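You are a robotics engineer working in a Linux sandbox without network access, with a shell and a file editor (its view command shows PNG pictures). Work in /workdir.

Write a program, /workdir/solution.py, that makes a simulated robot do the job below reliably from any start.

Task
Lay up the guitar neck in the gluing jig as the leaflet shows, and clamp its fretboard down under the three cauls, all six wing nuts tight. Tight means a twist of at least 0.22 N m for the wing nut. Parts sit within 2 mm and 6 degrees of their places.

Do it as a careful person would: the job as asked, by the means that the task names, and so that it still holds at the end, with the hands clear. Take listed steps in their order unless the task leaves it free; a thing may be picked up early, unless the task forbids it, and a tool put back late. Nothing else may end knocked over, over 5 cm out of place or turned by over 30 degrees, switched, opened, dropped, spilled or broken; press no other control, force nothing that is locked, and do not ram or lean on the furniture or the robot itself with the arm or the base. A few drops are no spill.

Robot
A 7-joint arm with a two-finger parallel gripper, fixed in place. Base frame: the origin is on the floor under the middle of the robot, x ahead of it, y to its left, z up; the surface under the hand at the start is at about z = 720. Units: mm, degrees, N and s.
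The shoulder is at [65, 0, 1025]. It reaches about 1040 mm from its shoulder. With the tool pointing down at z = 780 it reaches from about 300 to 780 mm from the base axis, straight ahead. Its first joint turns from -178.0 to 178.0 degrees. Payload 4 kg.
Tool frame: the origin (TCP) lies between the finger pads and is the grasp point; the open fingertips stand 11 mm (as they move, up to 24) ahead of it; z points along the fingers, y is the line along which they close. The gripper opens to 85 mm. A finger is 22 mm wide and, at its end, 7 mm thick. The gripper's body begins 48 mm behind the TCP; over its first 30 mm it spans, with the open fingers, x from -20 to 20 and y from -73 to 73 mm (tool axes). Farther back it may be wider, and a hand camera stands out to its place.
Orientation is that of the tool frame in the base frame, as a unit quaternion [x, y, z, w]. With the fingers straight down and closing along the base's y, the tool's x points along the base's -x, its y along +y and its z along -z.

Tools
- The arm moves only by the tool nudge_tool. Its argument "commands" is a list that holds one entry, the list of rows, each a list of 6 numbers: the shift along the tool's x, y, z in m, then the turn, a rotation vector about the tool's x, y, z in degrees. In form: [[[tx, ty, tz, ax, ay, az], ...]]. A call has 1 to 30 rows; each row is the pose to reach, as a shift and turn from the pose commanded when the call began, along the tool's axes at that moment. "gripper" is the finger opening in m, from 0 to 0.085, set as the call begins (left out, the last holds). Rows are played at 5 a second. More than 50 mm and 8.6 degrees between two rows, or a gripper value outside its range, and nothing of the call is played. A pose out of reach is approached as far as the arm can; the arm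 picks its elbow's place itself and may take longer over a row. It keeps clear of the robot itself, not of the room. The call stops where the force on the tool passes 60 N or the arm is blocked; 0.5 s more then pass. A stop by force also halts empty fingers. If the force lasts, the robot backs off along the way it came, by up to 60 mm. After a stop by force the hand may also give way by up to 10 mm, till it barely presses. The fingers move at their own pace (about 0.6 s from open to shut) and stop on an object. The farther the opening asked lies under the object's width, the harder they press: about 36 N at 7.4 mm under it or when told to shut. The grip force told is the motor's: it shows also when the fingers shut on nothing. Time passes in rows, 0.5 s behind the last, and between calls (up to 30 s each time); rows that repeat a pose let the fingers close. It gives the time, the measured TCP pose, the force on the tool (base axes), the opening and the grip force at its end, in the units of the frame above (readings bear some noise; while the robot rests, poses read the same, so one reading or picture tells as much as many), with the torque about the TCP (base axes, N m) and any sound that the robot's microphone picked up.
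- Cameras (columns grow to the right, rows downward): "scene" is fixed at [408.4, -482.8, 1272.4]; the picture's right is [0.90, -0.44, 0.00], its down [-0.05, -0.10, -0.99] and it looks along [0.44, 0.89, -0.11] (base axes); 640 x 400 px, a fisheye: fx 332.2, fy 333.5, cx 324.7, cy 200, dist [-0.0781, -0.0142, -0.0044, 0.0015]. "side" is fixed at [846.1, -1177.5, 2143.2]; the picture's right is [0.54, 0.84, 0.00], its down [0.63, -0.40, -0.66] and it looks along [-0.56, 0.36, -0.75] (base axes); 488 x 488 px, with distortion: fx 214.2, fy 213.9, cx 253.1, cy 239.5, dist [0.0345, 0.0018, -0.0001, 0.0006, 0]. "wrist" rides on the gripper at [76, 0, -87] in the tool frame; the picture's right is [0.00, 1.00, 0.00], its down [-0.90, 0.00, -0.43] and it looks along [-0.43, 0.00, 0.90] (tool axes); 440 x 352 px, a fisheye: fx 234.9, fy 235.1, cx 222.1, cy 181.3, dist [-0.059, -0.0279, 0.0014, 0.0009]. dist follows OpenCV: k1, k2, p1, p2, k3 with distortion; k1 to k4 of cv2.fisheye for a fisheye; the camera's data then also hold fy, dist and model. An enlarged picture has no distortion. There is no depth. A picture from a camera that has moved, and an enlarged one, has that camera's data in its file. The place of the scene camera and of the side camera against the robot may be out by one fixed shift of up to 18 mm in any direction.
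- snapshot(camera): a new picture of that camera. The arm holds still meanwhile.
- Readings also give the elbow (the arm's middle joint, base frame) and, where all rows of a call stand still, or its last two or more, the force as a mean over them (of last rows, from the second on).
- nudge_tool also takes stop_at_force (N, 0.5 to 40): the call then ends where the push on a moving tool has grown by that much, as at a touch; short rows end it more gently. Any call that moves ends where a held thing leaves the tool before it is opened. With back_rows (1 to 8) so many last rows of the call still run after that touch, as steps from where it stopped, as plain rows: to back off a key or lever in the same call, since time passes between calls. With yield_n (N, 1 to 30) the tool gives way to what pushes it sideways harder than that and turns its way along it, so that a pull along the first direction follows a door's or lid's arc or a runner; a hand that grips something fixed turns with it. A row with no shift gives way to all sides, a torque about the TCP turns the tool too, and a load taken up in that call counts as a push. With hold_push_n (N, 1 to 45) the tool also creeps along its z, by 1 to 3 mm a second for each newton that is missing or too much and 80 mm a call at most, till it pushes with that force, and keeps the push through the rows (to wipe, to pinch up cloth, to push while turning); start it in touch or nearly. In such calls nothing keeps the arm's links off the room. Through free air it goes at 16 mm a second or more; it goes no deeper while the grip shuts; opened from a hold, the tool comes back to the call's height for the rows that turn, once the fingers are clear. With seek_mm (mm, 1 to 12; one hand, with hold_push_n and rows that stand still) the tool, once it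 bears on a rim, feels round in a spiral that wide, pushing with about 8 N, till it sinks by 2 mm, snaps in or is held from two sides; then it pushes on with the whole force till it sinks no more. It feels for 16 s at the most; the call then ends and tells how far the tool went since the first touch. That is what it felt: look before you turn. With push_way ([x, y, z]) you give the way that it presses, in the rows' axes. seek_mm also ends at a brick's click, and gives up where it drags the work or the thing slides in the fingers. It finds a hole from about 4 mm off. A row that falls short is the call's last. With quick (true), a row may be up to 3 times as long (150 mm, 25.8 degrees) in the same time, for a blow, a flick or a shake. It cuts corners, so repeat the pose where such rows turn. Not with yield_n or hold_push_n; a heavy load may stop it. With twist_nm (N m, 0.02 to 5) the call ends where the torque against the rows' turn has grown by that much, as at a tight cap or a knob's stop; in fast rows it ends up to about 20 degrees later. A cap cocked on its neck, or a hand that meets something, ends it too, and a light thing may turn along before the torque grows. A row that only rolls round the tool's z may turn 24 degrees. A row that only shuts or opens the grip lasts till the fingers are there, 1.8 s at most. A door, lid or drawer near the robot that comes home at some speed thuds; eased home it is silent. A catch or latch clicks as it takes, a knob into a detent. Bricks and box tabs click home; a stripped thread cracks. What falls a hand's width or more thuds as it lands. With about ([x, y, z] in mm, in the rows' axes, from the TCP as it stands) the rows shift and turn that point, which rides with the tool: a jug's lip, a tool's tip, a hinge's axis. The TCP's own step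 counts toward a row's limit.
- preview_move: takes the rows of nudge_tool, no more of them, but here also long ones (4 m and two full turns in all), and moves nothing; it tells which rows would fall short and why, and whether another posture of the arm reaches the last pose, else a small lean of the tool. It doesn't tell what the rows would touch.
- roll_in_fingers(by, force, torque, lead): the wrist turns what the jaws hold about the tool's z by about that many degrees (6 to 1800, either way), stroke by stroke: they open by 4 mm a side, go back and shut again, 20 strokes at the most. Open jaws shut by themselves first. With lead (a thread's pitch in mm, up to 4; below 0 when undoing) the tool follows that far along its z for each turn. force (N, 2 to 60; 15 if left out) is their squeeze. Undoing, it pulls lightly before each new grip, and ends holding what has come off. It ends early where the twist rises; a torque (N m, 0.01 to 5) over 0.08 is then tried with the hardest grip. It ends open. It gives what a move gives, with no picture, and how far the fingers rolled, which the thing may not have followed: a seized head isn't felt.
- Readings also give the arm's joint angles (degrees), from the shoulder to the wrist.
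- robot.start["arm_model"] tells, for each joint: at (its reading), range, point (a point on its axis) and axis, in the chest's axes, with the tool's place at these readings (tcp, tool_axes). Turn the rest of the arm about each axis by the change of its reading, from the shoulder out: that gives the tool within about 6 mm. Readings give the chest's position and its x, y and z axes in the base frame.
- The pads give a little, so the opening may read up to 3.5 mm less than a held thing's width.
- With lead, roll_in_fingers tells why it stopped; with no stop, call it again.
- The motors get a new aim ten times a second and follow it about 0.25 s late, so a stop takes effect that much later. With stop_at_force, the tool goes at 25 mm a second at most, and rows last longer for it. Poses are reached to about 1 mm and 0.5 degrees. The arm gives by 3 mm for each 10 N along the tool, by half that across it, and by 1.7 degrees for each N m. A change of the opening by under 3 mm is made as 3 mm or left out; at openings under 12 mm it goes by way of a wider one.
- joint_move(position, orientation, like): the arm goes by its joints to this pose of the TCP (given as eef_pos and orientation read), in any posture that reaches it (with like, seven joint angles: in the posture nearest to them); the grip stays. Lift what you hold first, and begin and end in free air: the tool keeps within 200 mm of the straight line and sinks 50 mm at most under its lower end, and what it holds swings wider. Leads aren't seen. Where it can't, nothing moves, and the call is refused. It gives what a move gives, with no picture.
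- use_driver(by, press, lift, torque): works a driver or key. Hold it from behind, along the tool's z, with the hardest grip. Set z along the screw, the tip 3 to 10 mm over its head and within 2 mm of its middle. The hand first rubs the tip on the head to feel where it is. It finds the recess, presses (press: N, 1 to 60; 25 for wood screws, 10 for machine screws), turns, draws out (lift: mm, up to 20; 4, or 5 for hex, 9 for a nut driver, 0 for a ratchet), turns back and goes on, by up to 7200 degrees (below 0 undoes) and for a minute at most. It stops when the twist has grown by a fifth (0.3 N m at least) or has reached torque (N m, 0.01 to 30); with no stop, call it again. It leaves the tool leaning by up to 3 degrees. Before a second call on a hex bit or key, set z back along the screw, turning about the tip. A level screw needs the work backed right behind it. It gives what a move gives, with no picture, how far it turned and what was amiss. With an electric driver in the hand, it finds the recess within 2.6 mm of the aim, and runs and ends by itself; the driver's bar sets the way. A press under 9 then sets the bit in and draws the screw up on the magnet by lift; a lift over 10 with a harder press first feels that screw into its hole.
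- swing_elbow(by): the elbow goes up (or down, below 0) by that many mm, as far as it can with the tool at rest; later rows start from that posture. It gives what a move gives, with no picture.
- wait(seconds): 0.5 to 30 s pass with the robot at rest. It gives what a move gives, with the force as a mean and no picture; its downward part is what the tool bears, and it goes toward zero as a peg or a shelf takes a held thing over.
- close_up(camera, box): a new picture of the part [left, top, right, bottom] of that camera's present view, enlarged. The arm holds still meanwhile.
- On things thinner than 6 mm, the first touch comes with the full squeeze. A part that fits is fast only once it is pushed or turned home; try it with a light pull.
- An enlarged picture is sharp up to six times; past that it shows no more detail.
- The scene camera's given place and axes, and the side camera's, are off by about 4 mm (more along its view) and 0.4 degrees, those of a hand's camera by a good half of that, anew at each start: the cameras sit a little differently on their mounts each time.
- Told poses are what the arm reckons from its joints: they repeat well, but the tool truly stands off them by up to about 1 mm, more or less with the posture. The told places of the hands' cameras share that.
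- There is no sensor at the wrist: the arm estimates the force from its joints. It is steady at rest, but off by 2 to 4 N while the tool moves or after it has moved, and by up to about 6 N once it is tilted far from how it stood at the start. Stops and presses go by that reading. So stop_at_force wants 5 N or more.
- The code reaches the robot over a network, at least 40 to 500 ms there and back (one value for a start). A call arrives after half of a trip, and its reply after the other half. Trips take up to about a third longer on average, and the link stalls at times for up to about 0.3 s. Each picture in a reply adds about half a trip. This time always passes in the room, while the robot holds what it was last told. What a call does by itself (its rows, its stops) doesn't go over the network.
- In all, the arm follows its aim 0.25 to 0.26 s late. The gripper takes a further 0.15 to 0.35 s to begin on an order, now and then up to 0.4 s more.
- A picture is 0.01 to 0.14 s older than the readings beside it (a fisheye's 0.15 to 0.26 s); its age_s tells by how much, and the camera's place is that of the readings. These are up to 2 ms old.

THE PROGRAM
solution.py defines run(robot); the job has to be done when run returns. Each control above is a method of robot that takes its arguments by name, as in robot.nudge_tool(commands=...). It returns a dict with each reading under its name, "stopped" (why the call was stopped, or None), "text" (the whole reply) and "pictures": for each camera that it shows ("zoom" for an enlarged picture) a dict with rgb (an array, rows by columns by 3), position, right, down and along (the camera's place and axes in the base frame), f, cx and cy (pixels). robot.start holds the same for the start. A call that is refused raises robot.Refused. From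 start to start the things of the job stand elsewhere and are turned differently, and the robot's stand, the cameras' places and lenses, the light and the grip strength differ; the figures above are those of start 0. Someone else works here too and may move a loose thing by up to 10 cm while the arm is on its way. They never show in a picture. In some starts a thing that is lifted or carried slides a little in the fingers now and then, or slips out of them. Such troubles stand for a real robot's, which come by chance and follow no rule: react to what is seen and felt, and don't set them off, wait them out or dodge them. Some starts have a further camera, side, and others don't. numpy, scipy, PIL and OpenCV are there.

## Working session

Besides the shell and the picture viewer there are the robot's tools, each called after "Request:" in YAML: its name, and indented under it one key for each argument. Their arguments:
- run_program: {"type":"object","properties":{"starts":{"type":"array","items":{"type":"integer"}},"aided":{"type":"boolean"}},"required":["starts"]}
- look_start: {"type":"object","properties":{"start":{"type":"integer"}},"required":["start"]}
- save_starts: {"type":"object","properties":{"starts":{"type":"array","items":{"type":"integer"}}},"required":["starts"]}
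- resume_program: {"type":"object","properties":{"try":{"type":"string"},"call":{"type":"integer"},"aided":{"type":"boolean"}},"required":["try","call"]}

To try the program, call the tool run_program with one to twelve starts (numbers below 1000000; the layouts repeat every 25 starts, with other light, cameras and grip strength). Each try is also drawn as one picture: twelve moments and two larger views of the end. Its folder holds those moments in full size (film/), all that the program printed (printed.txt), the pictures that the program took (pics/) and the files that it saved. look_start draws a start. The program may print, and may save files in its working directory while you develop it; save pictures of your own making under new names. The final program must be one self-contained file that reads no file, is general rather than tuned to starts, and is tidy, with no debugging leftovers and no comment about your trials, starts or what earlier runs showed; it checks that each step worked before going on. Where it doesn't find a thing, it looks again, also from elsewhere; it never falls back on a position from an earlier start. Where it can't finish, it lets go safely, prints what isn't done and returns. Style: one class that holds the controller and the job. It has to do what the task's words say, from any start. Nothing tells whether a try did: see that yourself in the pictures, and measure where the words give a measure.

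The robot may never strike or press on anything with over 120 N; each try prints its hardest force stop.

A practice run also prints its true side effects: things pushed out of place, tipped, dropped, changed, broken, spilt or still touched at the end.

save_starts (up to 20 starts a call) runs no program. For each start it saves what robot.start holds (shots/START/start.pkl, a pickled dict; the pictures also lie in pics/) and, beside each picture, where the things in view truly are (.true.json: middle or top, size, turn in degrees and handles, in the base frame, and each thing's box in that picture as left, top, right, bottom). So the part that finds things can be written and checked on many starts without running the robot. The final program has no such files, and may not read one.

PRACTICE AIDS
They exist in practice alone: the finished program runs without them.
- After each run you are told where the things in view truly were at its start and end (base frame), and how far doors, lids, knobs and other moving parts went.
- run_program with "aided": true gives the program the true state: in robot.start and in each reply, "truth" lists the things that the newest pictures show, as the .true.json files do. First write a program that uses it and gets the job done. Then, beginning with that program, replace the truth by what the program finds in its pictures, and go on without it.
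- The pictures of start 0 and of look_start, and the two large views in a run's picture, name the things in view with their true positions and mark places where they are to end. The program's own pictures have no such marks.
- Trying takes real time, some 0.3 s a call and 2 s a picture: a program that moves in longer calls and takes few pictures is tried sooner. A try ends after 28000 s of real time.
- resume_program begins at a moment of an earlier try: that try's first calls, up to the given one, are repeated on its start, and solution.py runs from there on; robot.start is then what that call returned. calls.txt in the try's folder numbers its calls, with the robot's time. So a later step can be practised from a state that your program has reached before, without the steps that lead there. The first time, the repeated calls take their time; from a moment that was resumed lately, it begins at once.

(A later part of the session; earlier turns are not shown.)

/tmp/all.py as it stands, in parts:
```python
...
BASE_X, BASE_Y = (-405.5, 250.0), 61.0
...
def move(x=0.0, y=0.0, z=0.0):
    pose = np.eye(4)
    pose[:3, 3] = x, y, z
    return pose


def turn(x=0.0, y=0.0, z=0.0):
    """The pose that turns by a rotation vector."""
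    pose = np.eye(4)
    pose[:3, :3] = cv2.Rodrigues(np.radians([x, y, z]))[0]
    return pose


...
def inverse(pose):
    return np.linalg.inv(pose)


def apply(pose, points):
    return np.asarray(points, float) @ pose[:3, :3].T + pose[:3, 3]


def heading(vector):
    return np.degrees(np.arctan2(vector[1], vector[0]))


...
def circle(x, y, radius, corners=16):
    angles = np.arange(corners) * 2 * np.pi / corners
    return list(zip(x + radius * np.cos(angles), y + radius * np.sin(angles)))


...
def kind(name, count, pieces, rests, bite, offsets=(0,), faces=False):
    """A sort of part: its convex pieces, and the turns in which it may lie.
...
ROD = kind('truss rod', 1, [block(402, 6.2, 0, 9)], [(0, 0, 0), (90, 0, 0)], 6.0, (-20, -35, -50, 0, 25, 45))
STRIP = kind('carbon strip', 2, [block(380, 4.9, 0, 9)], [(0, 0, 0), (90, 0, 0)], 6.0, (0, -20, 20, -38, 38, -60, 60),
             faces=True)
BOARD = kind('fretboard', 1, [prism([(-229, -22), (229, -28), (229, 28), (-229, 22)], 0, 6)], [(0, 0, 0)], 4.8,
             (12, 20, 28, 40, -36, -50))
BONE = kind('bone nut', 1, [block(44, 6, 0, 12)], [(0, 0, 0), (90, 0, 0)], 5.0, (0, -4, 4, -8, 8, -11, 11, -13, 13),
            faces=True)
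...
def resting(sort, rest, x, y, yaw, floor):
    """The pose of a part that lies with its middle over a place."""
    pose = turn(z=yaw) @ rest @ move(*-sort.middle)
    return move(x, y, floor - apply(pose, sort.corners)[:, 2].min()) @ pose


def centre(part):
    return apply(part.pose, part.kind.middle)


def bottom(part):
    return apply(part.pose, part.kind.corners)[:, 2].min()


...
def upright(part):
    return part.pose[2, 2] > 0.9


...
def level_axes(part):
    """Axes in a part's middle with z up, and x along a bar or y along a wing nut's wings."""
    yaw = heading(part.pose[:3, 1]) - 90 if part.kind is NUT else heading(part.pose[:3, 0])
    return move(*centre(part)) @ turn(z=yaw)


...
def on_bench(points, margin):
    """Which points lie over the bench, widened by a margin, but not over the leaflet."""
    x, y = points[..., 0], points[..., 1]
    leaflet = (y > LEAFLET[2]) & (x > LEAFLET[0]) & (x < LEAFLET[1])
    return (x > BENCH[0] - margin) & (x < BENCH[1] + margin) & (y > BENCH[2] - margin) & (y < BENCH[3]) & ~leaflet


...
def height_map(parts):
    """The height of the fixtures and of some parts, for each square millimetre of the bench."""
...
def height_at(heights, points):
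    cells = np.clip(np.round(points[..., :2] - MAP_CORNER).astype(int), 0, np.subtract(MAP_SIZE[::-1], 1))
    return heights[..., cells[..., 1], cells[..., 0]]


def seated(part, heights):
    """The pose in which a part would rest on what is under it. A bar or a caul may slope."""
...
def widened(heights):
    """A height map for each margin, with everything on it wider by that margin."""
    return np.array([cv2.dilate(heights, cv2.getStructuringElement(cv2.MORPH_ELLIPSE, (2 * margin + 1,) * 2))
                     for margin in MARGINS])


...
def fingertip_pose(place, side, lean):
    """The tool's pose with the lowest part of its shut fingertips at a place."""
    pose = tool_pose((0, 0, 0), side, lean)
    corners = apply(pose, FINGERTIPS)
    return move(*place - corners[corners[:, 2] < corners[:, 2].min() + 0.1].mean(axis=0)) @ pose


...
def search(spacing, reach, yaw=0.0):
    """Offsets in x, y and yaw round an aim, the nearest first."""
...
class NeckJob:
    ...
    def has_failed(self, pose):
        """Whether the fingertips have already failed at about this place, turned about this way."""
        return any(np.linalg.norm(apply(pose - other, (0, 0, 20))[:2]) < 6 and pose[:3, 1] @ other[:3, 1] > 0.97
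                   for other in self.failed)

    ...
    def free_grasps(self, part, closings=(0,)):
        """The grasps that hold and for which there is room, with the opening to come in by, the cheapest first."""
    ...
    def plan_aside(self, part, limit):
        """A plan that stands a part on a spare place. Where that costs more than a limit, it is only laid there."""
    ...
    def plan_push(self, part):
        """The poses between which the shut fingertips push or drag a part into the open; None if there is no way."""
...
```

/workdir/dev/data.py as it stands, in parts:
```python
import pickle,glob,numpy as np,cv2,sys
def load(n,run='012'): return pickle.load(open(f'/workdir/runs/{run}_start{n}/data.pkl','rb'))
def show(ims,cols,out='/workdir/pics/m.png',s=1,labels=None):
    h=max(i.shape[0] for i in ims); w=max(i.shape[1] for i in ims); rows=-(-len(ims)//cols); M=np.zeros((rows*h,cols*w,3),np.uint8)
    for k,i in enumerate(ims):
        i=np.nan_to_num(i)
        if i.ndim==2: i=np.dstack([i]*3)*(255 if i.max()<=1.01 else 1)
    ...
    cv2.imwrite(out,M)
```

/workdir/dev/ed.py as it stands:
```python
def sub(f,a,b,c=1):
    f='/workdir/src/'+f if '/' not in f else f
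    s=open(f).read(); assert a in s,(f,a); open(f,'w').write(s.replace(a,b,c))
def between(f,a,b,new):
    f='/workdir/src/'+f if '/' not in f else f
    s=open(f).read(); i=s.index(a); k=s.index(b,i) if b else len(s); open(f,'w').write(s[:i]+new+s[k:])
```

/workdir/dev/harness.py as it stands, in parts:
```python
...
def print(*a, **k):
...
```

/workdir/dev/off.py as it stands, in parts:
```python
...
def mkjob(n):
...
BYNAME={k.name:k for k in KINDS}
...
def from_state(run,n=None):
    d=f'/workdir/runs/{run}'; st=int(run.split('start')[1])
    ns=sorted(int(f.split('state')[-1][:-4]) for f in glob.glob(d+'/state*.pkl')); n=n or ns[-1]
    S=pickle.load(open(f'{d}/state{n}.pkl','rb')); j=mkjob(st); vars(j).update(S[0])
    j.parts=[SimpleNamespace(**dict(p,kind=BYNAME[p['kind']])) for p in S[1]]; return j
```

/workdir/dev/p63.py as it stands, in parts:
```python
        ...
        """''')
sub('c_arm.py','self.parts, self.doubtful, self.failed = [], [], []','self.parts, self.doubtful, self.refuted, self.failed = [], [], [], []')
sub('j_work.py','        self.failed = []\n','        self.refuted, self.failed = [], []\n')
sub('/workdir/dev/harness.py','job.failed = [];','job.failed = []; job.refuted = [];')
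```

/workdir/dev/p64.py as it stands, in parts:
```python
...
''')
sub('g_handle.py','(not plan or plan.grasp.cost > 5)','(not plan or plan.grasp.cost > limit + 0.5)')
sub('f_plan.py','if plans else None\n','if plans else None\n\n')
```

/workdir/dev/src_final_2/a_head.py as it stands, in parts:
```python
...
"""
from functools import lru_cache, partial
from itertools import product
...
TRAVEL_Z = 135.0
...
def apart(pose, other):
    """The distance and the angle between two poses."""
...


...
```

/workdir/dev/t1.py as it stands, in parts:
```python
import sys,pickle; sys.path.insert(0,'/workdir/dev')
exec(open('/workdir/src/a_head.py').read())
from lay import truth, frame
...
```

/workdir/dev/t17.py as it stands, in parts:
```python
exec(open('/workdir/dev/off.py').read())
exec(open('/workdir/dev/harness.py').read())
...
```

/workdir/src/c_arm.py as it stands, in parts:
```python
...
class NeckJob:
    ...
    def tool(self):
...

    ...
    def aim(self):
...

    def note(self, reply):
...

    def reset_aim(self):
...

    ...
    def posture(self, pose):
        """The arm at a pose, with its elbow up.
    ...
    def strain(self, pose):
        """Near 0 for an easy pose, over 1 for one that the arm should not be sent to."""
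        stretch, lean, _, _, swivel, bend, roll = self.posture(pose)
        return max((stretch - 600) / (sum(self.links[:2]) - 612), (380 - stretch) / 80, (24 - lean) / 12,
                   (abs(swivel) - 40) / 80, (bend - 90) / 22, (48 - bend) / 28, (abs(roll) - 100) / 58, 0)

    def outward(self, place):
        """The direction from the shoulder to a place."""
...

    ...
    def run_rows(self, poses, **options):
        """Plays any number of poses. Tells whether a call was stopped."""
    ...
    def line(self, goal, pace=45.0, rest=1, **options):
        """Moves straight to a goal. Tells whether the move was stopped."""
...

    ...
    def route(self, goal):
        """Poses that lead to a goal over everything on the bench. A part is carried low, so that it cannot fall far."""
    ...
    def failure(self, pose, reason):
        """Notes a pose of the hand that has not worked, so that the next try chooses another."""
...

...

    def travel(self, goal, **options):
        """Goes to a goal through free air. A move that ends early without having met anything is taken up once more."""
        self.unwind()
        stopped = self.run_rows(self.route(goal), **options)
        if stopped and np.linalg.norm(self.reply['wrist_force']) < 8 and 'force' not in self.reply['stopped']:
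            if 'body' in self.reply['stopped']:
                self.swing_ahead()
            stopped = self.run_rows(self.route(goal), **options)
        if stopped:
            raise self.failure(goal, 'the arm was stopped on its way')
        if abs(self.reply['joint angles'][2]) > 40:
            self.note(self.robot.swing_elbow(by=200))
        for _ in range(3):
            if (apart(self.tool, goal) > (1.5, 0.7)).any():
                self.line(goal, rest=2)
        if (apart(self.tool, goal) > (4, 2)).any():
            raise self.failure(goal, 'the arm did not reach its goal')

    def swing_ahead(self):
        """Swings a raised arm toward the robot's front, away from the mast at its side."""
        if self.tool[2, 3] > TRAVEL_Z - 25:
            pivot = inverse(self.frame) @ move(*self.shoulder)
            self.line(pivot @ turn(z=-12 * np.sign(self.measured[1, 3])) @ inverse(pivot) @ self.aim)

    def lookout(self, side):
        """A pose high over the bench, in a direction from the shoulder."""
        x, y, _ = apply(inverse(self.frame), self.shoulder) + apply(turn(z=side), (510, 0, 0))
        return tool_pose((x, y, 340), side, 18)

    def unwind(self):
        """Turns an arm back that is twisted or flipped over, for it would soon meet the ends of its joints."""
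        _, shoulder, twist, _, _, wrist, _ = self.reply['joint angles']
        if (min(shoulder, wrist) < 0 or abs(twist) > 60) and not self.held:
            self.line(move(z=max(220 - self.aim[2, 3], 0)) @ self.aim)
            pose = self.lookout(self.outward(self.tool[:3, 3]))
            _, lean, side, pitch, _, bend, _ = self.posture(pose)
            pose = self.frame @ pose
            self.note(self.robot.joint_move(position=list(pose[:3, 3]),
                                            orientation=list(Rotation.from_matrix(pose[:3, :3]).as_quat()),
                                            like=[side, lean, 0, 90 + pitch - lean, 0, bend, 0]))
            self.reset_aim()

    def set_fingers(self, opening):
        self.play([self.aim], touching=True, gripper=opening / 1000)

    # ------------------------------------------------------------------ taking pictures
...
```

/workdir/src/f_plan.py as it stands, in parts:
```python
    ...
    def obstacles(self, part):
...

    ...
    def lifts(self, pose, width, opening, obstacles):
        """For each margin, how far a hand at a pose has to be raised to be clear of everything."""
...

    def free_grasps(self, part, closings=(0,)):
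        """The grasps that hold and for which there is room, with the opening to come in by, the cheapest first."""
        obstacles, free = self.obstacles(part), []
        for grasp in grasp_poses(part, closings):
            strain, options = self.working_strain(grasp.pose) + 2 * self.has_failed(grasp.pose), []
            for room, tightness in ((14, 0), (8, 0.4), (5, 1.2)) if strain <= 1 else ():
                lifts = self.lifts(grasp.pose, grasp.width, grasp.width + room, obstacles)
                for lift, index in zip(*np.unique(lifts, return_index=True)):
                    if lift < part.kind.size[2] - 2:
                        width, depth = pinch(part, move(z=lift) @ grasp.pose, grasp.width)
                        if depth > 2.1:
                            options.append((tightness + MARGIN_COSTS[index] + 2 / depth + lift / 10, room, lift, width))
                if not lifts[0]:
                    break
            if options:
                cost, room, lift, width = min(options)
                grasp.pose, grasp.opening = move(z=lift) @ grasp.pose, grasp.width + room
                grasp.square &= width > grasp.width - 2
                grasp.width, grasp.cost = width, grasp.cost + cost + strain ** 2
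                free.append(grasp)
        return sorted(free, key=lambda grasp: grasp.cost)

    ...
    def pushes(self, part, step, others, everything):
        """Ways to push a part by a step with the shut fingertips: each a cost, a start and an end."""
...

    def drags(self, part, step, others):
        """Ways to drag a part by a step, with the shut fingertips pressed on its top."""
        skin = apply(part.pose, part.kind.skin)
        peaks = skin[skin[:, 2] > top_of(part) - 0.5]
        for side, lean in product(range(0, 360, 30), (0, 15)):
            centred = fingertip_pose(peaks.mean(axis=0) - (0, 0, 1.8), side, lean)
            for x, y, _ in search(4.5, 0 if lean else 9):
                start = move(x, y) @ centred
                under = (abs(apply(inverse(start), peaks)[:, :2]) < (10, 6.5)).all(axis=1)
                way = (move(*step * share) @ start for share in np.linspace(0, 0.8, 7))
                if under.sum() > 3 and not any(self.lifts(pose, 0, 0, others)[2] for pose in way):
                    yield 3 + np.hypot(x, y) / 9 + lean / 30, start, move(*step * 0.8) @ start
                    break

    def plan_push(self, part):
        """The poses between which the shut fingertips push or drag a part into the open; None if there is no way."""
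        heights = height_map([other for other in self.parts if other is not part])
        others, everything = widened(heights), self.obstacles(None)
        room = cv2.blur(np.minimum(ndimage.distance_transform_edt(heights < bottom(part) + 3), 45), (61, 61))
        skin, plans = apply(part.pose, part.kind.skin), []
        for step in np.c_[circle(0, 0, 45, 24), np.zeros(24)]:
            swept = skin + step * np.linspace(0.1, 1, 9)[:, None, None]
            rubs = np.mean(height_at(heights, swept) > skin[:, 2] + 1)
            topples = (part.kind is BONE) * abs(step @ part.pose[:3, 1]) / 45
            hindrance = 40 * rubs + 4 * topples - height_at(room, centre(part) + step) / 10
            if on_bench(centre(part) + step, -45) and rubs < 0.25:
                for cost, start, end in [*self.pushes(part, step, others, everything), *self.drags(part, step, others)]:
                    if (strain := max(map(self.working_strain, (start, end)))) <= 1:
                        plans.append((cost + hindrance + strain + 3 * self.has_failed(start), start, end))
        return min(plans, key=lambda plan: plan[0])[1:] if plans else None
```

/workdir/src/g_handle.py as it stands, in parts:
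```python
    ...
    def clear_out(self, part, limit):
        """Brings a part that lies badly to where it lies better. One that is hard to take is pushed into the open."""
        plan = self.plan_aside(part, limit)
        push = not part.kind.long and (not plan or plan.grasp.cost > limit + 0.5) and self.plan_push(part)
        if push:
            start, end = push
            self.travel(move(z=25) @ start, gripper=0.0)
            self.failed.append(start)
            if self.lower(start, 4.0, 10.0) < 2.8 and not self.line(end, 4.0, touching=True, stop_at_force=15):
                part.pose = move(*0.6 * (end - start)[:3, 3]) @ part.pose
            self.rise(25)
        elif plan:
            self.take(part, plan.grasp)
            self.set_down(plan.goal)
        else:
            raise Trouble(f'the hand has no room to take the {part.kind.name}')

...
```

View /tmp/b.png

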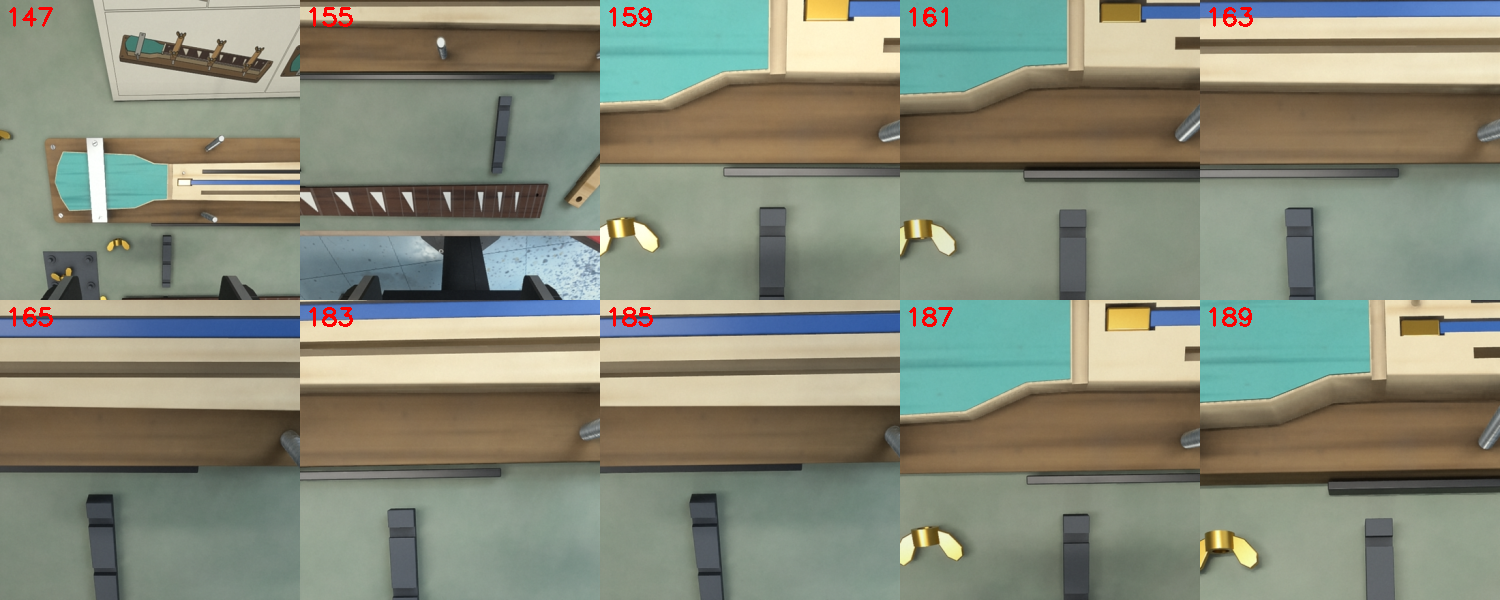

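View /workdir/runs/062_start165/film.png

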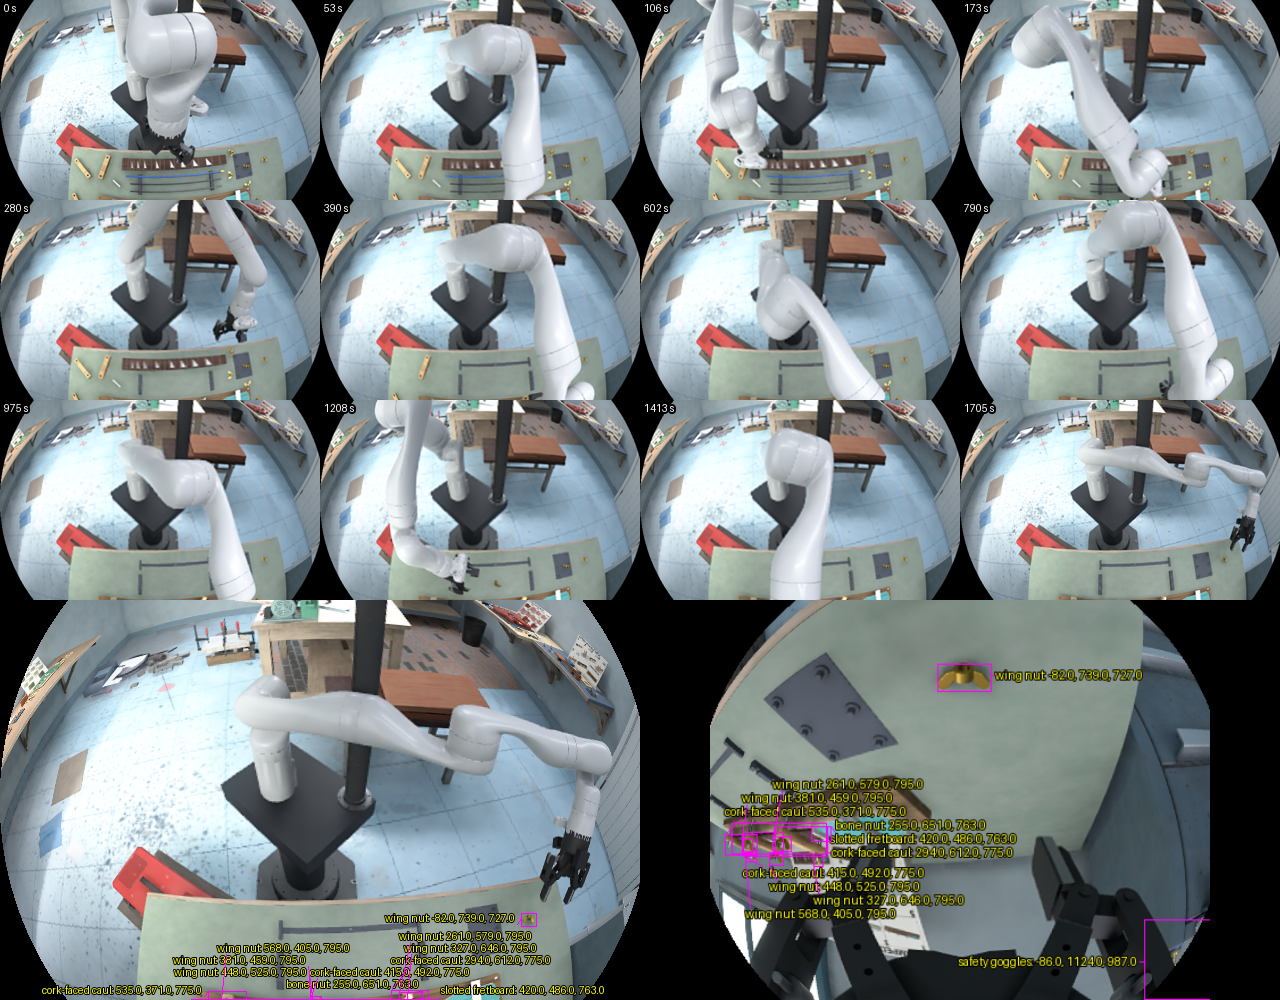

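```bash
cd /workdir && grep -l "body" runs/0[2-6]*/moves.txt | tr '\n' ' '; echo; grep "body" runs/0[2-6]*/moves.txt | sed -E 's/^runs\/([^\/]*)\/moves.txt:([0-9]+) .* p (\[[^]]*\]).* gap [^[]*(\[[^]]*\]).*/\1 \2 \3 \4/' | awk '!s[$1]++ || s[$1]<4' | head -40; python3 - <<'EOF'
import re,glob,numpy as np
J=[]
for f in glob.glob('/workdir/runs/0[3-6]*/moves.txt'):
    for l in open(f):
        m=re.search(r'gap \S+ \S+ (\[[-0-9, ]+\])',l)
        if m and 'body' not in l: J.append(eval(m.group(1)))
J=np.array(J); print(len(J))
for lo in range(0,110,10):
    s=J[(J[:,1]>=lo)&(J[:,1]<lo+10)]
    if len(s): print(lo,len(s),np.sort(s[:,0])[-6:],np.sort(s[:,0])[:2])
EOF
```

```text
runs/027_start28/moves.txt runs/027_start31/moves.txt runs/027_start35/moves.txt runs/049_start21/moves.txt runs/062_start165/moves.txt 
027_start28 82 [244.1, 20.6, 298.3] [110, -43, 34, 131, 34, 91, 115]
027_start31 548 [-485.9, -258.0, 242.1] [103, 38, -3, 68, 11, 69, -64]
027_start35 738 [-379.9, -259.1, 242.4] [101, 36, 8, 73, 3, 65, -51]
049_start21 1 [-61.0, 419.8, 376.9] [91, 18, -22, 77, 7, 86, 65]
049_start21 2 [-61.6, 420.8, 376.1] [91, 18, -22, 77, 7, 85, 64]
049_start21 3 [-61.9, 423.0, 375.1] [91, 18, -22, 77, 7, 85, 62]
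062_start165 687 [-527.3, -179.8, 33.3] [108, 91, -74, 22, 114, 92, 77]
062_start165 690 [-527.0, -179.4, 110.3] [108, 85, -77, 22, 116, 97, 81]
062_start165 692 [-527.2, -179.7, 122.5] [108, 84, -77, 21, 115, 97, 82]
28439
10 509 [85 86 87 87 91 96] [-108 -108]
20 1022 [91 92 92 92 97 97] [-119 -118]
30 2090 [104 104 105 105 106 106] [-121 -106]
40 5877 [113 113 115 115 115 116] [-119 -119]
50 9232 [110 110 110 110 110 110] [-130  -81]
60 7838 [110 110 110 110 110 110] [-108  -80]
70 1669 [108 108 108 108 108 109] [-122 -114]
80 200 [108 108 108 108 108 108] [-91 -91]
90 1 [108] [108]
```

```bash
cd /workdir/dev && cat t56.py | head -40; grep -h "slipped out" ../runs/0[2-6]*/log.txt | sort | uniq -c; for f in ../runs/0[2-6]*/log.txt; do grep -A1 -E "(rod|strip|fretboard) slipped" $f | grep settle | sed "s|^|$(basename $(dirname $f))|"; done | cut -c1-120
```

```text
# synthetic coverage: a small part anywhere near fixtures
from off import *
from multiprocessing import Pool
import time
RUNS=['054_start16','054_start18','054_start39','054_start48','054_start21','054_start37']
def one(seed):
    rng=np.random.default_rng(seed); run=RUNS[seed%6]; sort=(BONE,NUT,CAUL)[seed//6%3] if len(sys.argv)<4 else BYNAME[sys.argv[3]]
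    ns=sorted(int(f.split('state')[-1][:-4]) for f in glob.glob(f'/workdir/runs/{run}/state*.pkl'))
    j=from_state(run,ns[4] if sort is BONE else ns[5] if sort is CAUL else ns[min(8,len(ns)-1)])
    part=[p for p in j.parts if p.kind is sort and not p.placed][0]; H=j.obstacles(part)
    while True:
        x=rng.uniform(*{'b':(-260,410),'w':(-620,100),'c':(0,400)}[sort.name[0]]); y=rng.uniform(-290,70)
        pose=resting(sort,sort.rests[rng.integers(2) if sort is not CAUL else 0],x,y,rng.uniform(0,360),0); sk=apply(pose,sort.skin)
        if height_at(H[3],sk).max()==0 and (height_at(H[0],apply(pose@move(*sort.middle),(sort.skin-sort.middle)*1.1)).max()>0 or rng.random()<0.01): break
    part.pose=pose; chain=[]; t=time.time()
    goals={'b':[move(-224.8,0,36.5)@turn(z=w) for w in (90,-90)],'c':[move(0,0,46)@turn(z=w) for w in (90,-90)],'w':[move(0,47,72.4)@turn(z=w) for w in range(0,360,15)]}[sort.name[0]]
    for moved in range(5):
        if upright(part):
            plan=j.plan(part,[g for g in j.free_grasps(part) if g.square and not g.closing and not (sort is NUT and g.offset)],goals,5 if sort is BONE else 0)
            if plan and (plan.cost<4.5 or moved): chain.append('go'); break
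        plan=j.plan_aside(part,4.5+moved); push=(not plan or plan.grasp.cost>5) and j.plan_push(part)
        if push:
            drag=apply(push[0],FINGERTIPS)[:,2].min()>top_of(part)-2.01 and apply(push[0],FINGERTIPS)[:,2].min()<top_of(part)-1.79+0.5
            chain.append('drag' if drag else 'push'); j.failed.append(push[0]); d=(push[1]-push[0])[:3,3]; part.pose=move(*d/np.linalg.norm(d)*36)@part.pose
        elif plan: chain.append('aside'); break
        else: chain.append('STUCK'); break
    else: chain.append('LOOP')
    return sort.name,run[-2:],round(x),round(y),round(heading(level_axes(SimpleNamespace(kind=sort,pose=pose))[:3,0])),round(pose[2,2],1),chain,round(time.time()-t)
with Pool(2) as P: res=P.map(one,range(int(sys.argv[1]),int(sys.argv[2])),1)
import collections
print(collections.Counter((r[0],*r[6]) for r in res))
for r in res:
    if r[6][-1] in('STUCK','LOOP') or len(r[6])>2: print(r)
      1 Trouble: the bone nut slipped out of the fingers.
      8 Trouble: the carbon strip slipped out of the fingers.
      6 Trouble: the caul slipped out of the fingers.
      1 Trouble: the fretboard slipped out of the fingers.
      7 Trouble: the truss rod slipped out of the fingers.
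     29 Trouble: the wing nut slipped out of the fingers.
      1 Trying again: the bone nut slipped out of the fingers.
      6 Trying again: the wing nut slipped out of the fingers.
026_start0  [97] settle carbon strip at [-74.5 -95.9  10.5] tilt 0 share 0.88 score 0.60
026_start2  [117] settle carbon strip at [ -74.7 -128.1   11. ] tilt 0 share 0.89 score 0.60
026_start3  [81] settle truss rod at [ 6.9 -0.2 38. ] tilt 0 share 1.00 score 0.82
026_start8  [79] settle truss rod at [ 6.8  0.2 35.8] tilt 0 share 1.00 score 0.79
026_start9  [79] settle truss rod at [ 5.3 -0.1 36.3] tilt 0 share 1.00 score 0.85
027_start30  [108] settle carbon strip at [-76.  -96.3  20.9] tilt 1 share 0.75 score 0.51
027_start33  [170] settle carbon strip at [ -74.8 -117.5   21.5] tilt 1 share 0.75 score 0.53
036_start52  [110] settle carbon strip at [-74.9 -97.5  10.8] tilt 0 share 0.73 score 0.35
041_start52  [57] settle carbon strip at [ -73.7 -183.6   18.5] tilt 1 share 0.71 score 0.63
043_start50  [366] settle truss rod at [ -74.7 -125.8   15.5] tilt 90 share 0.89 score 0.89
054_start42  [143] settle carbon strip at [ -56.5 -101.9   16.1] tilt 0 share 0.89 score 0.60
054_start42  [204] settle fretboard at [ -29.2 -110.3   14.5] tilt 1 share 0.86 score 0.87
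054_start48  [84] settle truss rod at [ -66.  -164.3   13. ] tilt 1 share 0.91 score 0.83
062_start161  [165] settle carbon strip at [-61.1 -65.4   5.4] tilt 0 share 0.86 score 0.65
```

```bash
cd /workdir/dev && cat > t63.py <<'EOF'
# synthetic coverage: a bar dropped parallel to the jig
from off import *
from multiprocessing import Pool
import time
def one(a):
    run,sort,rest,x,y=a; sort=BYNAME[sort]
    ns=sorted(int(f.split('state')[-1][:-4]) for f in glob.glob(f'/workdir/runs/{run}/state*.pkl'))
    j=from_state(run,ns[{ROD:1,STRIP:2,BOARD:3}.get(sort,0)] if False else ns[1 if sort is ROD else 2 if sort is STRIP else 3])
    part=[p for p in j.parts if p.kind is sort and (not p.placed or sort is ROD)][0]; part.placed=False
    part.pose=resting(sort,sort.rests[rest],x,y,0.2,0); H=height_map([p for p in j.parts if p is not part])
    hs=height_at(H,apply(part.pose,sort.skin)); lo=np.percentile(hs,10)
    part.pose=move(z=hs.max())@part.pose
    if hs.max()>45 or (abs(y)<75 and hs.max()>lo+2): return None
    seat=move(10,-14,31) if sort is STRIP else move(5.7,0,31) if sort is ROD else move(8,0,40); goals=[seat,seat@turn(z=180)] if sort is STRIP else [seat]
    chain=[]; t=time.time(); z=hs.max()
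    for moved in range(3):
        if upright(part):
            plan=j.plan(part,[g for g in j.free_grasps(part) if g.square and not g.closing],goals,7 if sort is not BOARD else 0)
            if plan and (plan.cost<4.5 or moved): chain.append('go'); break
        plan=j.plan_aside(part,4.5+moved); push=not plan and hasattr(j,'shifts') and j.plan_push(part)
        if push:
            j.failed.append(push[0]); d=(push[1]-push[0])[:3,3]; chain.append('drag %d,%d'%tuple(d[:2].round()))
            for k in range(int(np.linalg.norm(d))):
                nxt=move(*d/np.linalg.norm(d))@part.pose; sk=apply(nxt,sort.skin)
                if (height_at(H,sk)>sk[:,2]+1).any(): break
                part.pose=nxt
            if height_at(H,centre(part))==0 and bottom(part)>15: part.pose=seated(part,H)
        elif plan: chain.append('aside'); break
        else: chain.append('STUCK'); break
    return run[-2:],sort.name[:4],rest,x,y,int(z),chain,round(time.time()-t)
runs=sys.argv[1].split(','); ys=eval(sys.argv[3])
A=[(run,s,rest,-40,y) for run in runs for s in sys.argv[2].split(',') for rest in range(len(BYNAME[s].rests)) for y in ys]
with Pool(2) as P:
    last=None
    for r in P.imap(one,A):
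        if r:
            if r[:3]!=last: print('\n',r[:3],end=' '); last=r[:3]
            print(f"{r[4]}(z{r[5]}):{'+'.join(r[6])}",end='  ',flush=True)
EOF
time python3 t63.py 062_start162,062_start166 "carbon strip" "list(range(-80,-27,3))+list(range(31,82,3))"
```

```text
 ('62', 'carb', 0) -80(z13):go  -77(z0):go  -74(z0):STUCK  -71(z0):STUCK  -68(z0):STUCK  -65(z0):STUCK  -56(z16):go  -38(z16):STUCK  -35(z16):STUCK  34(z16):STUCK  37(z16):STUCK  55(z16):go  58(z16):go  67(z0):STUCK  70(z0):STUCK  73(z0):STUCK  76(z0):STUCK  79(z0):STUCK  
 ('62', 'carb', 1) -80(z13):aside  -77(z13):aside  -74(z0):STUCK  -71(z0):STUCK  -68(z0):STUCK  -35(z16):STUCK  34(z16):STUCK  37(z16):STUCK  67(z0):STUCK  70(z0):STUCK  73(z0):STUCK  76(z0):STUCK  79(z0):STUCK  
 ('66', 'carb', 0) -80(z13):go  -77(z0):go  -56(z16):go  -38(z16):STUCK  -35(z16):STUCK  34(z16):STUCK  37(z16):STUCK  55(z16):go  58(z16):go  67(z0):STUCK  70(z0):STUCK  73(z0):STUCK  76(z0):STUCK  79(z0):STUCK  
 ('66', 'carb', 1) -80(z13):aside  -77(z13):aside  -68(z0):STUCK  -35(z16):STUCK  34(z16):STUCK  37(z16):STUCK  67(z0):STUCK  70(z0):STUCK  73(z0):STUCK  76(z0):STUCK  79(z0):STUCK  
real	1m26.384s
user	2m18.340s
sys	0m15.440s
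```

```bash
cd /workdir/dev && cat > p65.py <<'EOF'
from ed import *
between('f_plan.py','    def drags(self',None,'''    def drags(self, part, step, others):
        """Ways to drag a part by a step, with the shut fingertips pressed on its top."""
        sort, axes, skin = part.kind, level_axes(part), apply(part.pose, part.kind.skin)
        for along in (0, -35, 35, -70, 70, -105, 105) if sort.long else (0,):
            near = skin[abs(apply(inverse(axes), skin)[:, 0] - along) < (15 if sort.long else np.inf)]
            peaks = near[near[:, 2] > near[:, 2].max() - 0.5]
            for side, lean in product(heading(axes[:3, 0]) + np.arange(0, 360, 90 if sort.long else 30), (0, 15)):
                centred = fingertip_pose(peaks.mean(axis=0) - (0, 0, 1.8), side, lean)
                for x, y, _ in search(4.5, 0 if lean else 12 if sort.long else 9):
                    start = move(x, y) @ centred
                    under = (abs(apply(inverse(start), peaks)[:, :2]) < (10, 6.5)).all(axis=1)
                    way = (move(*step * share) @ start for share in np.linspace(0, 1, 9))
                    if under.sum() > 3 and not any(self.lifts(pose, 0, 0, others)[2] for pose in way):
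                        yield 3 + np.hypot(x, y) / 9 + lean / 30 + abs(along) / 70, start, move(*step) @ start
                        break

    def shoves(self, part, heights):
        """Ways to push or drag a small part into the open: each a cost, a start and an end."""
        skin, others, everything = apply(part.pose, part.kind.skin), widened(heights), self.obstacles(None)
        room = cv2.blur(np.minimum(ndimage.distance_transform_edt(heights < bottom(part) + 3), 45), (61, 61))
        for step in np.c_[circle(0, 0, 45, 24), np.zeros(24)]:
            swept = skin + step * np.linspace(0.1, 1, 9)[:, None, None]
            rubs = np.mean(height_at(heights, swept) > skin[:, 2] + 1)
            topples = (part.kind is BONE) * abs(step @ part.pose[:3, 1]) / 45
            hindrance = 40 * rubs + 4 * topples - height_at(room, centre(part) + step) / 10
            if on_bench(centre(part) + step, -45) and rubs < 0.25:
                ways = [*self.pushes(part, step, others, everything), *self.drags(part, 0.8 * step, others)]
                yield from ((cost + hindrance, start, end) for cost, start, end in ways)

    def slides(self, bar, heights):
        """Ways to drag a bar out of a narrow gap: sideways as far as it goes, or else on toward the jig's heel."""
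        home, skin, others = bar.pose, apply(bar.pose, bar.kind.skin), widened(heights)
        along, across = level_axes(bar)[:3, :2].T
        for way, longest, in_vain in ((across, 25, 14), (-across, 25, 14), (along * np.sign(along[0]), 70, 10)):
            rubs = [np.sum(height_at(heights, skin + way * length) > skin[:, 2] + 2.5) for length in range(longest)]
            length = next((length for length in range(3, longest) if rubs[length] > rubs[length - 1] + 3), longest)
            bar.pose = move(*way * (length - 0.5)) @ home
            onward = min([grasp.cost for grasp in self.free_grasps(bar)], default=in_vain)
            bar.pose = home
            if length > 3 and centre(bar)[0] + way[0] * length < BASE_X[1] - 10:
                yield from ((cost + onward, start, end) for cost, start, end in self.drags(bar, way * length, others))

    def plan_push(self, part):
        """The poses between which the shut fingertips push or drag a part into the open; None if there is no way."""
        heights, plans = height_map([other for other in self.parts if other is not part]), []
        for cost, start, end in (self.slides if part.kind.long else self.shoves)(part, heights):
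            if (strain := max(map(self.working_strain, (start, end)))) <= 1:
                plans.append((cost + strain + 3 * self.has_failed(start), start, end))
        return min(plans, key=lambda plan: plan[0])[1:] if plans else None

''')
sub('g_handle.py','push = not part.kind.long and (not plan or plan.grasp.cost > limit + 0.5) and self.plan_push(part)',
 'push = (not plan or plan.grasp.cost > limit + 0.5 and not part.kind.long) and self.plan_push(part)')
sub('g_handle.py','part.pose = move(*0.6 * (end - start)[:3, 3]) @ part.pose','part.pose = move(*(end - start)[:3, 3] * (1 if part.kind.long else 0.6)) @ part.pose')
sub('t63.py'.join(['/workdir/dev/','']),"hasattr(j,'shifts')","True")
sub('/workdir/dev/t63.py','range(3)','range(6)')
sub('/workdir/dev/t63.py','''int(np.linalg.norm(d))):
                nxt=move(*d/np.linalg.norm(d))@part.pose''','''4*int(np.linalg.norm(d))):
                nxt=move(*d/np.linalg.norm(d)/4)@part.pose''')
sub('/workdir/dev/t63.py','resting(sort,sort.rests[rest],x,y,0.2,0)','resting(sort,sort.rests[rest],x,y,0.05,0)')
sub('/workdir/dev/off.py','j=mkjob(st); vars(j).update(S[0])','j=mkjob(st); vars(j).update(S[0]); j.refuted=[]')
EOF
python3 p65.py; time python3 t63.py 062_start162,062_start164,062_start169 "carbon strip" "[-77,-74,-71,-68,-65,-38,-35,-33,34,37,67,72]"
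```

```text
 ('62', 'carb', 0) -77(z0):go  -74(z0):drag 0,-5+go  -71(z0):drag 0,-8+go  -68(z0):drag 0,-11+go  -65(z0):drag 0,-14+go  -38(z16):drag 70,0+drag 70,0+drag 70,0+drag 17,0+drag 0,5+drag 0,-7  -35(z16):drag 70,0+drag 0,-6+drag 70,0+drag 70,0+drag 17,0+drag 0,7  -33(z16):drag 50,0+drag 0,-7+drag 70,0+drag 70,0+drag 38,0+drag 0,6  34(z16):drag 70,0+drag 0,6+drag 70,0+drag 70,0+drag 70,0+go  37(z16):drag 70,0+drag 70,0+drag 70,0+drag 70,0+go  67(z0):drag 70,0+drag 70,0+drag 70,0+drag 70,0+go  72(z0):drag 70,0+drag 70,0+drag 70,0+drag 70,0+go  
 ('62', 'carb', 1) -77(z13):aside  -74(z0):drag 70,0+drag 70,0+drag 17,0+drag 0,8+drag 0,-10+drag 0,9  -71(z0):drag 70,0+drag 70,0+drag 17,0+drag 0,-6+drag 0,9+drag 0,-10  -68(z0):drag 70,0+drag 70,0+drag 17,0+drag 0,-9+drag 0,9+drag 0,-10  -35(z16):drag 49,0+STUCK  34(z16):drag 49,0+drag 70,0+drag 70,0+drag 70,0+drag 70,0+drag 70,0  37(z16):drag 70,0+STUCK  67(z0):STUCK  72(z0):STUCK  
 ('64', 'carb', 0) -77(z0):go  -74(z0):drag 0,-5+go  -71(z0):drag 0,-8+go  -68(z0):drag 0,-11+go  -65(z0):drag 0,-14+go  -38(z16):drag 70,0+drag 70,0+drag 58,0+drag 70,0+drag 70,0+drag 70,0  -35(z16):drag 70,0+drag 0,-6+drag 70,0+drag 57,0+drag 70,0+drag 70,0  -33(z16):drag 50,0+drag 0,-7+drag 70,0+drag 70,0+drag 9,0+drag 70,0  34(z16):STUCK  37(z16):drag 70,0+STUCK  67(z0):STUCK  72(z0):STUCK  
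 ('64', 'carb', 1) -77(z13):aside  -74(z0):drag 70,0+drag 0,-4+drag 0,-10+drag 0,-10+drag 0,-10+drag 0,-10  -71(z0):drag 70,0+drag 0,-7+drag 0,-10+drag 0,-10+drag 0,-10+drag 0,-10  -68(z0):drag 70,0+drag 0,-10+drag 0,-10+drag 0,-10+drag 0,-10+drag 0,-10  -35(z16):drag 49,0+STUCK  34(z16):STUCK  37(z16):STUCK  67(z0):STUCK  72(z0):STUCK  
 ('69', 'carb', 0) -77(z0):go  -74(z0):drag 0,-5+go  -71(z0):drag 0,-8+go  -68(z0):drag 0,-11+go  -65(z0):drag 0,-14+go  -38(z16):drag 70,0+drag 70,0+drag 70,0+drag 70,0+go  -35(z16):drag 70,0+drag 0,-6+drag 70,0+drag 70,0+drag 0,7+drag 70,0  -33(z16):drag 50,0+drag 0,-7+drag 70,0+drag 70,0+drag 70,0+go  34(z16):drag 70,0+drag 0,6+drag 70,0+drag 70,0+drag 70,0+go  37(z16):drag 70,0+drag 70,0+drag 70,0+drag 70,0+go  67(z0):STUCK  72(z0):STUCK  
 ('69', 'carb', 1) -77(z13):aside  -74(z0):drag 70,0+drag 0,-4+drag 0,-4+drag 0,-4+drag 0,-4+drag 0,-4  -71(z0):drag 70,0+drag 0,-7+drag 0,-4+drag 0,-4+drag 0,-4+drag 0,-4  -68(z0):drag 70,0+drag 0,-10+drag 0,-4+drag 0,-4+drag 0,-4+drag 0,-4  -35(z16):drag 49,0+STUCK  34(z16):drag 49,0+drag 70,0+drag 70,0+drag 70,0+drag 70,0+drag 70,0  37(z16):drag 70,0+STUCK  67(z0):STUCK  72(z0):STUCK  
real	7m31.924s
user	13m39.427s
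sys	1m6.138s
```

```bash
cd /workdir/dev && cat > p66.py <<'EOF'
from ed import *
sub('f_plan.py','''        obstacles, free = self.obstacles(part), []
''','''        obstacles, free = self.obstacles(part), []
        rooms = [(14, 0), (8, 0.4), (5, 1.2)] + [(3.4, 3.0)] * part.kind.long
''')
sub('f_plan.py','in ((14, 0), (8, 0.4), (5, 1.2)) if strain','in rooms if strain')
sub('f_plan.py','''        along, across = level_axes(bar)[:3, :2].T
''','''        cores, (along, across) = cv2.erode(heights, np.ones((3, 3))), level_axes(bar)[:3, :2].T
''')
sub('f_plan.py','rubs = [np.sum(height_at(heights,','rubs = [np.sum(height_at(cores,')
sub('f_plan.py','way * (length - 0.5)','way * (length - 1)')
sub('f_plan.py','if length > 3 and','if length > 4 and')
# the mast
sub('c_arm.py','''        stretch, lean, _, _, swivel, bend, roll = self.posture(pose)
''','''        stretch, lean, side, _, swivel, bend, roll = self.posture(pose)
        beyond_mast = abs(side) - min(83 + lean / 2, 106)
''')
sub('c_arm.py','(abs(roll) - 100) / 58, 0)','(abs(roll) - 100) / 58,\n                   1 + beyond_mast / 12, 0)')
between('c_arm.py','    def travel(self','    def lookout','''    def travel(self, goal, **options):
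        """Goes to a goal through free air. A move that ends early without having met anything is taken up once more."""
        self.unwind()
        stopped = self.run_rows(self.route(goal), **options)
        unopposed = stopped and np.linalg.norm(self.reply['wrist_force']) < 8 and 'force' not in self.reply['stopped']
        if self.leave_mast() or unopposed:
            stopped = self.run_rows(self.route(goal), **options)
        if stopped:
            raise self.failure(goal, 'the arm was stopped on its way')
        if abs(self.reply['joint angles'][2]) > 40:
            self.note(self.robot.swing_elbow(by=200))
        for _ in range(3):
            if (apart(self.tool, goal) > (1.5, 0.7)).any():
                self.line(goal, rest=2)
        if (apart(self.tool, goal) > (4, 2)).any():
            raise self.failure(goal, 'the arm did not reach its goal')

    def leave_mast(self):
        """Swings a raised arm toward the robot's front if the mast at its side has held it up. Tells whether it did."""
        held_up = "robot's body" in self.reply['text'] and self.tool[2, 3] > 55
        if held_up:
            pivot = inverse(self.frame) @ move(*self.shoulder)
            pose = pivot @ turn(z=-12 * np.sign(self.measured[1, 3])) @ inverse(pivot) @ self.aim
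            self.line(move(z=max(TRAVEL_Z + 25 - pose[2, 3], 0)) @ pose)
        return held_up

''')
between('c_arm.py','            self.line(move(z=max(220','    def set_fingers','''            self.line(move(z=max(220 - self.aim[2, 3], 0)) @ self.aim)
            self.leave_mast()
            pose = self.lookout(self.outward(self.tool[:3, 3]))
            _, lean, side, pitch, _, bend, _ = self.posture(pose)
            pose = self.frame @ pose
            with suppress(self.robot.Refused):
                self.note(self.robot.joint_move(position=list(pose[:3, 3]),
                                                orientation=list(Rotation.from_matrix(pose[:3, :3]).as_quat()),
                                                like=[side, lean, 0, 90 + pitch - lean, 0, bend, 0]))
                self.reset_aim()

''')
sub('a_head.py','from functools','from contextlib import suppress\nfrom functools')
EOF
python3 p66.py; grep -h "body" ../runs/049_start21/moves.txt ../runs/027_start31/moves.txt | sed -E 's/.*gap//' | cut -c1-330 | sed -n '1p;$p'; time python3 t63.py 062_start162,062_start169 "carbon strip" "[-74,-68,-36]";  python3 t63.py 062_start162 "truss rod" "[-74,-66]"
```

```text
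 85.2 0.1 [91, 18, -22, 77, 7, 86, 65] stopped in row 3: the arm was blocked (arm near the robot's body); the commanded pose is now the measured one ['stops so far: 1', "stopped in row 3: the arm was blocked (arm near the robot's body); the commanded pose is now the measured one"]
 84.7 0.1 [103, 38, -3, 68, 11, 69, -64] stopped in row 3: the arm was blocked (arm near the robot's body); the commanded pose is now the measured one ['stops so far: 1', "stopped in row 3: the arm was blocked (arm near the robot's body); the commanded pose is now the measured one"]multiprocessing.pool.RemoteTraceback: 
"""
Traceback (most recent call last):
  File "/workdir/dev/t63.py", line 18, in one
    plan=j.plan(part,[g for g in j.free_grasps(part) if g.square and not g.closing],goals,7 if sort is not BOARD else 0)
                                 ~~~~~~~~~~~~~^^^^^^
  File "/tmp/all.py", line 1218, in free_grasps
    rooms = [(14, 0), (8, 0.4), (5, 1.2)] + [(3.4, 3.0)] * part.kind.long
                                            ~~~~~~~~~~~~~^~~~~~~~~~~~~~~~
TypeError: can't multiply sequence by non-int of type 'numpy.bool'
"""

The above exception was the direct cause of the following exception:

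Traceback (most recent call last):
  File "/workdir/dev/t63.py", line 35, in <module>
    for r in P.imap(one,A):
             ~~~~~~^^^^^^^
TypeError: can't multiply sequence by non-int of type 'numpy.bool'

real	0m0.610s
user	0m0.713s
sys	0m0.161s
multiprocessing.pool.RemoteTraceback: 
"""
Traceback (most recent call last):
  File "/workdir/dev/t63.py", line 18, in one
    plan=j.plan(part,[g for g in j.free_grasps(part) if g.square and not g.closing],goals,7 if sort is not BOARD else 0)
                                 ~~~~~~~~~~~~~^^^^^^
  File "/tmp/all.py", line 1218, in free_grasps
    rooms = [(14, 0), (8, 0.4), (5, 1.2)] + [(3.4, 3.0)] * part.kind.long
                                            ~~~~~~~~~~~~~^~~~~~~~~~~~~~~~
TypeError: can't multiply sequence by non-int of type 'numpy.bool'
"""

The above exception was the direct cause of the following exception:

Traceback (most recent call last):
  File "/workdir/dev/t63.py", line 35, in <module>
    for r in P.imap(one,A):
             ~~~~~~^^^^^^^
TypeError: can't multiply sequence by non-int of type 'numpy.bool'
```

```bash
cd /workdir/dev && python3 - <<'EOF'
from ed import *
sub('f_plan.py','rooms = [(14, 0), (8, 0.4), (5, 1.2)] + [(3.4, 3.0)] * part.kind.long','rooms = [(14, 0), (8, 0.4), (5, 1.2), (3.4, 3.0)][:4 if part.kind.long else 3]')
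EOF
time python3 t63.py 062_start162,062_start169 "carbon strip" "[-74,-68,-36]";  python3 t63.py 062_start162 "truss rod" "[-74,-66]"; ls ../runs/062_start161/state* ../runs/062_start165/state*
```

```text
 ('62', 'carb', 0) -74(z0):aside  -68(z0):drag 0,-12+go  -36(z16):drag 70,0+drag 70,0+drag 0,-6+drag 70,0+drag 18,0+drag 0,8  
 ('62', 'carb', 1) -74(z0):drag 70,0+drag 0,-5+drag 70,0+drag 18,0+drag 0,10+drag 0,-12  -68(z0):drag 0,-10+drag 70,0+drag 70,0+drag 18,0+drag 0,10+drag 0,-12  -36(z16):drag 70,0+STUCK  
 ('69', 'carb', 0) -74(z0):aside  -68(z0):drag 0,-12+go  -36(z16):drag 70,0+drag 70,0+drag 0,-6+drag 70,0+drag 0,8+drag 70,0  
 ('69', 'carb', 1) -74(z0):drag 70,0+drag 0,-5+aside  -68(z0):drag 0,-10+aside  -36(z16):drag 70,0+STUCK  
 ('62', 'trus', 0) -74(z0):drag 0,-6+go  -66(z0):drag 70,0+drag 70,0+drag 0,-14+go  
 ('62', 'trus', 1) -74(z0):drag 70,0+drag 0,-5+drag 70,0+drag 7,0+drag 0,10+drag 0,-12  ../runs/062_start161/state125.pkl
../runs/062_start161/state26.pkl
../runs/062_start161/state315.pkl
../runs/062_start161/state316.pkl
../runs/062_start161/state96.pkl
../runs/062_start165/state100.pkl
../runs/062_start165/state129.pkl
../runs/062_start165/state155.pkl
../runs/062_start165/state179.pkl
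../runs/062_start165/state197.pkl
../runs/062_start165/state215.pkl
../runs/062_start165/state233.pkl
../runs/062_start165/state26.pkl
../runs/062_start165/state296.pkl
../runs/062_start165/state360.pkl
../runs/062_start165/state432.pkl
../runs/062_start165/state496.pkl
../runs/062_start165/state579.pkl
../runs/062_start165/state611.pkl
../runs/062_start165/state678.pkl
../runs/062_start165/state698.pkl
../runs/062_start165/state706.pkl
../runs/062_start165/state71.pkl
real	1m33.837s
user	2m44.045s
sys	0m11.975s
```

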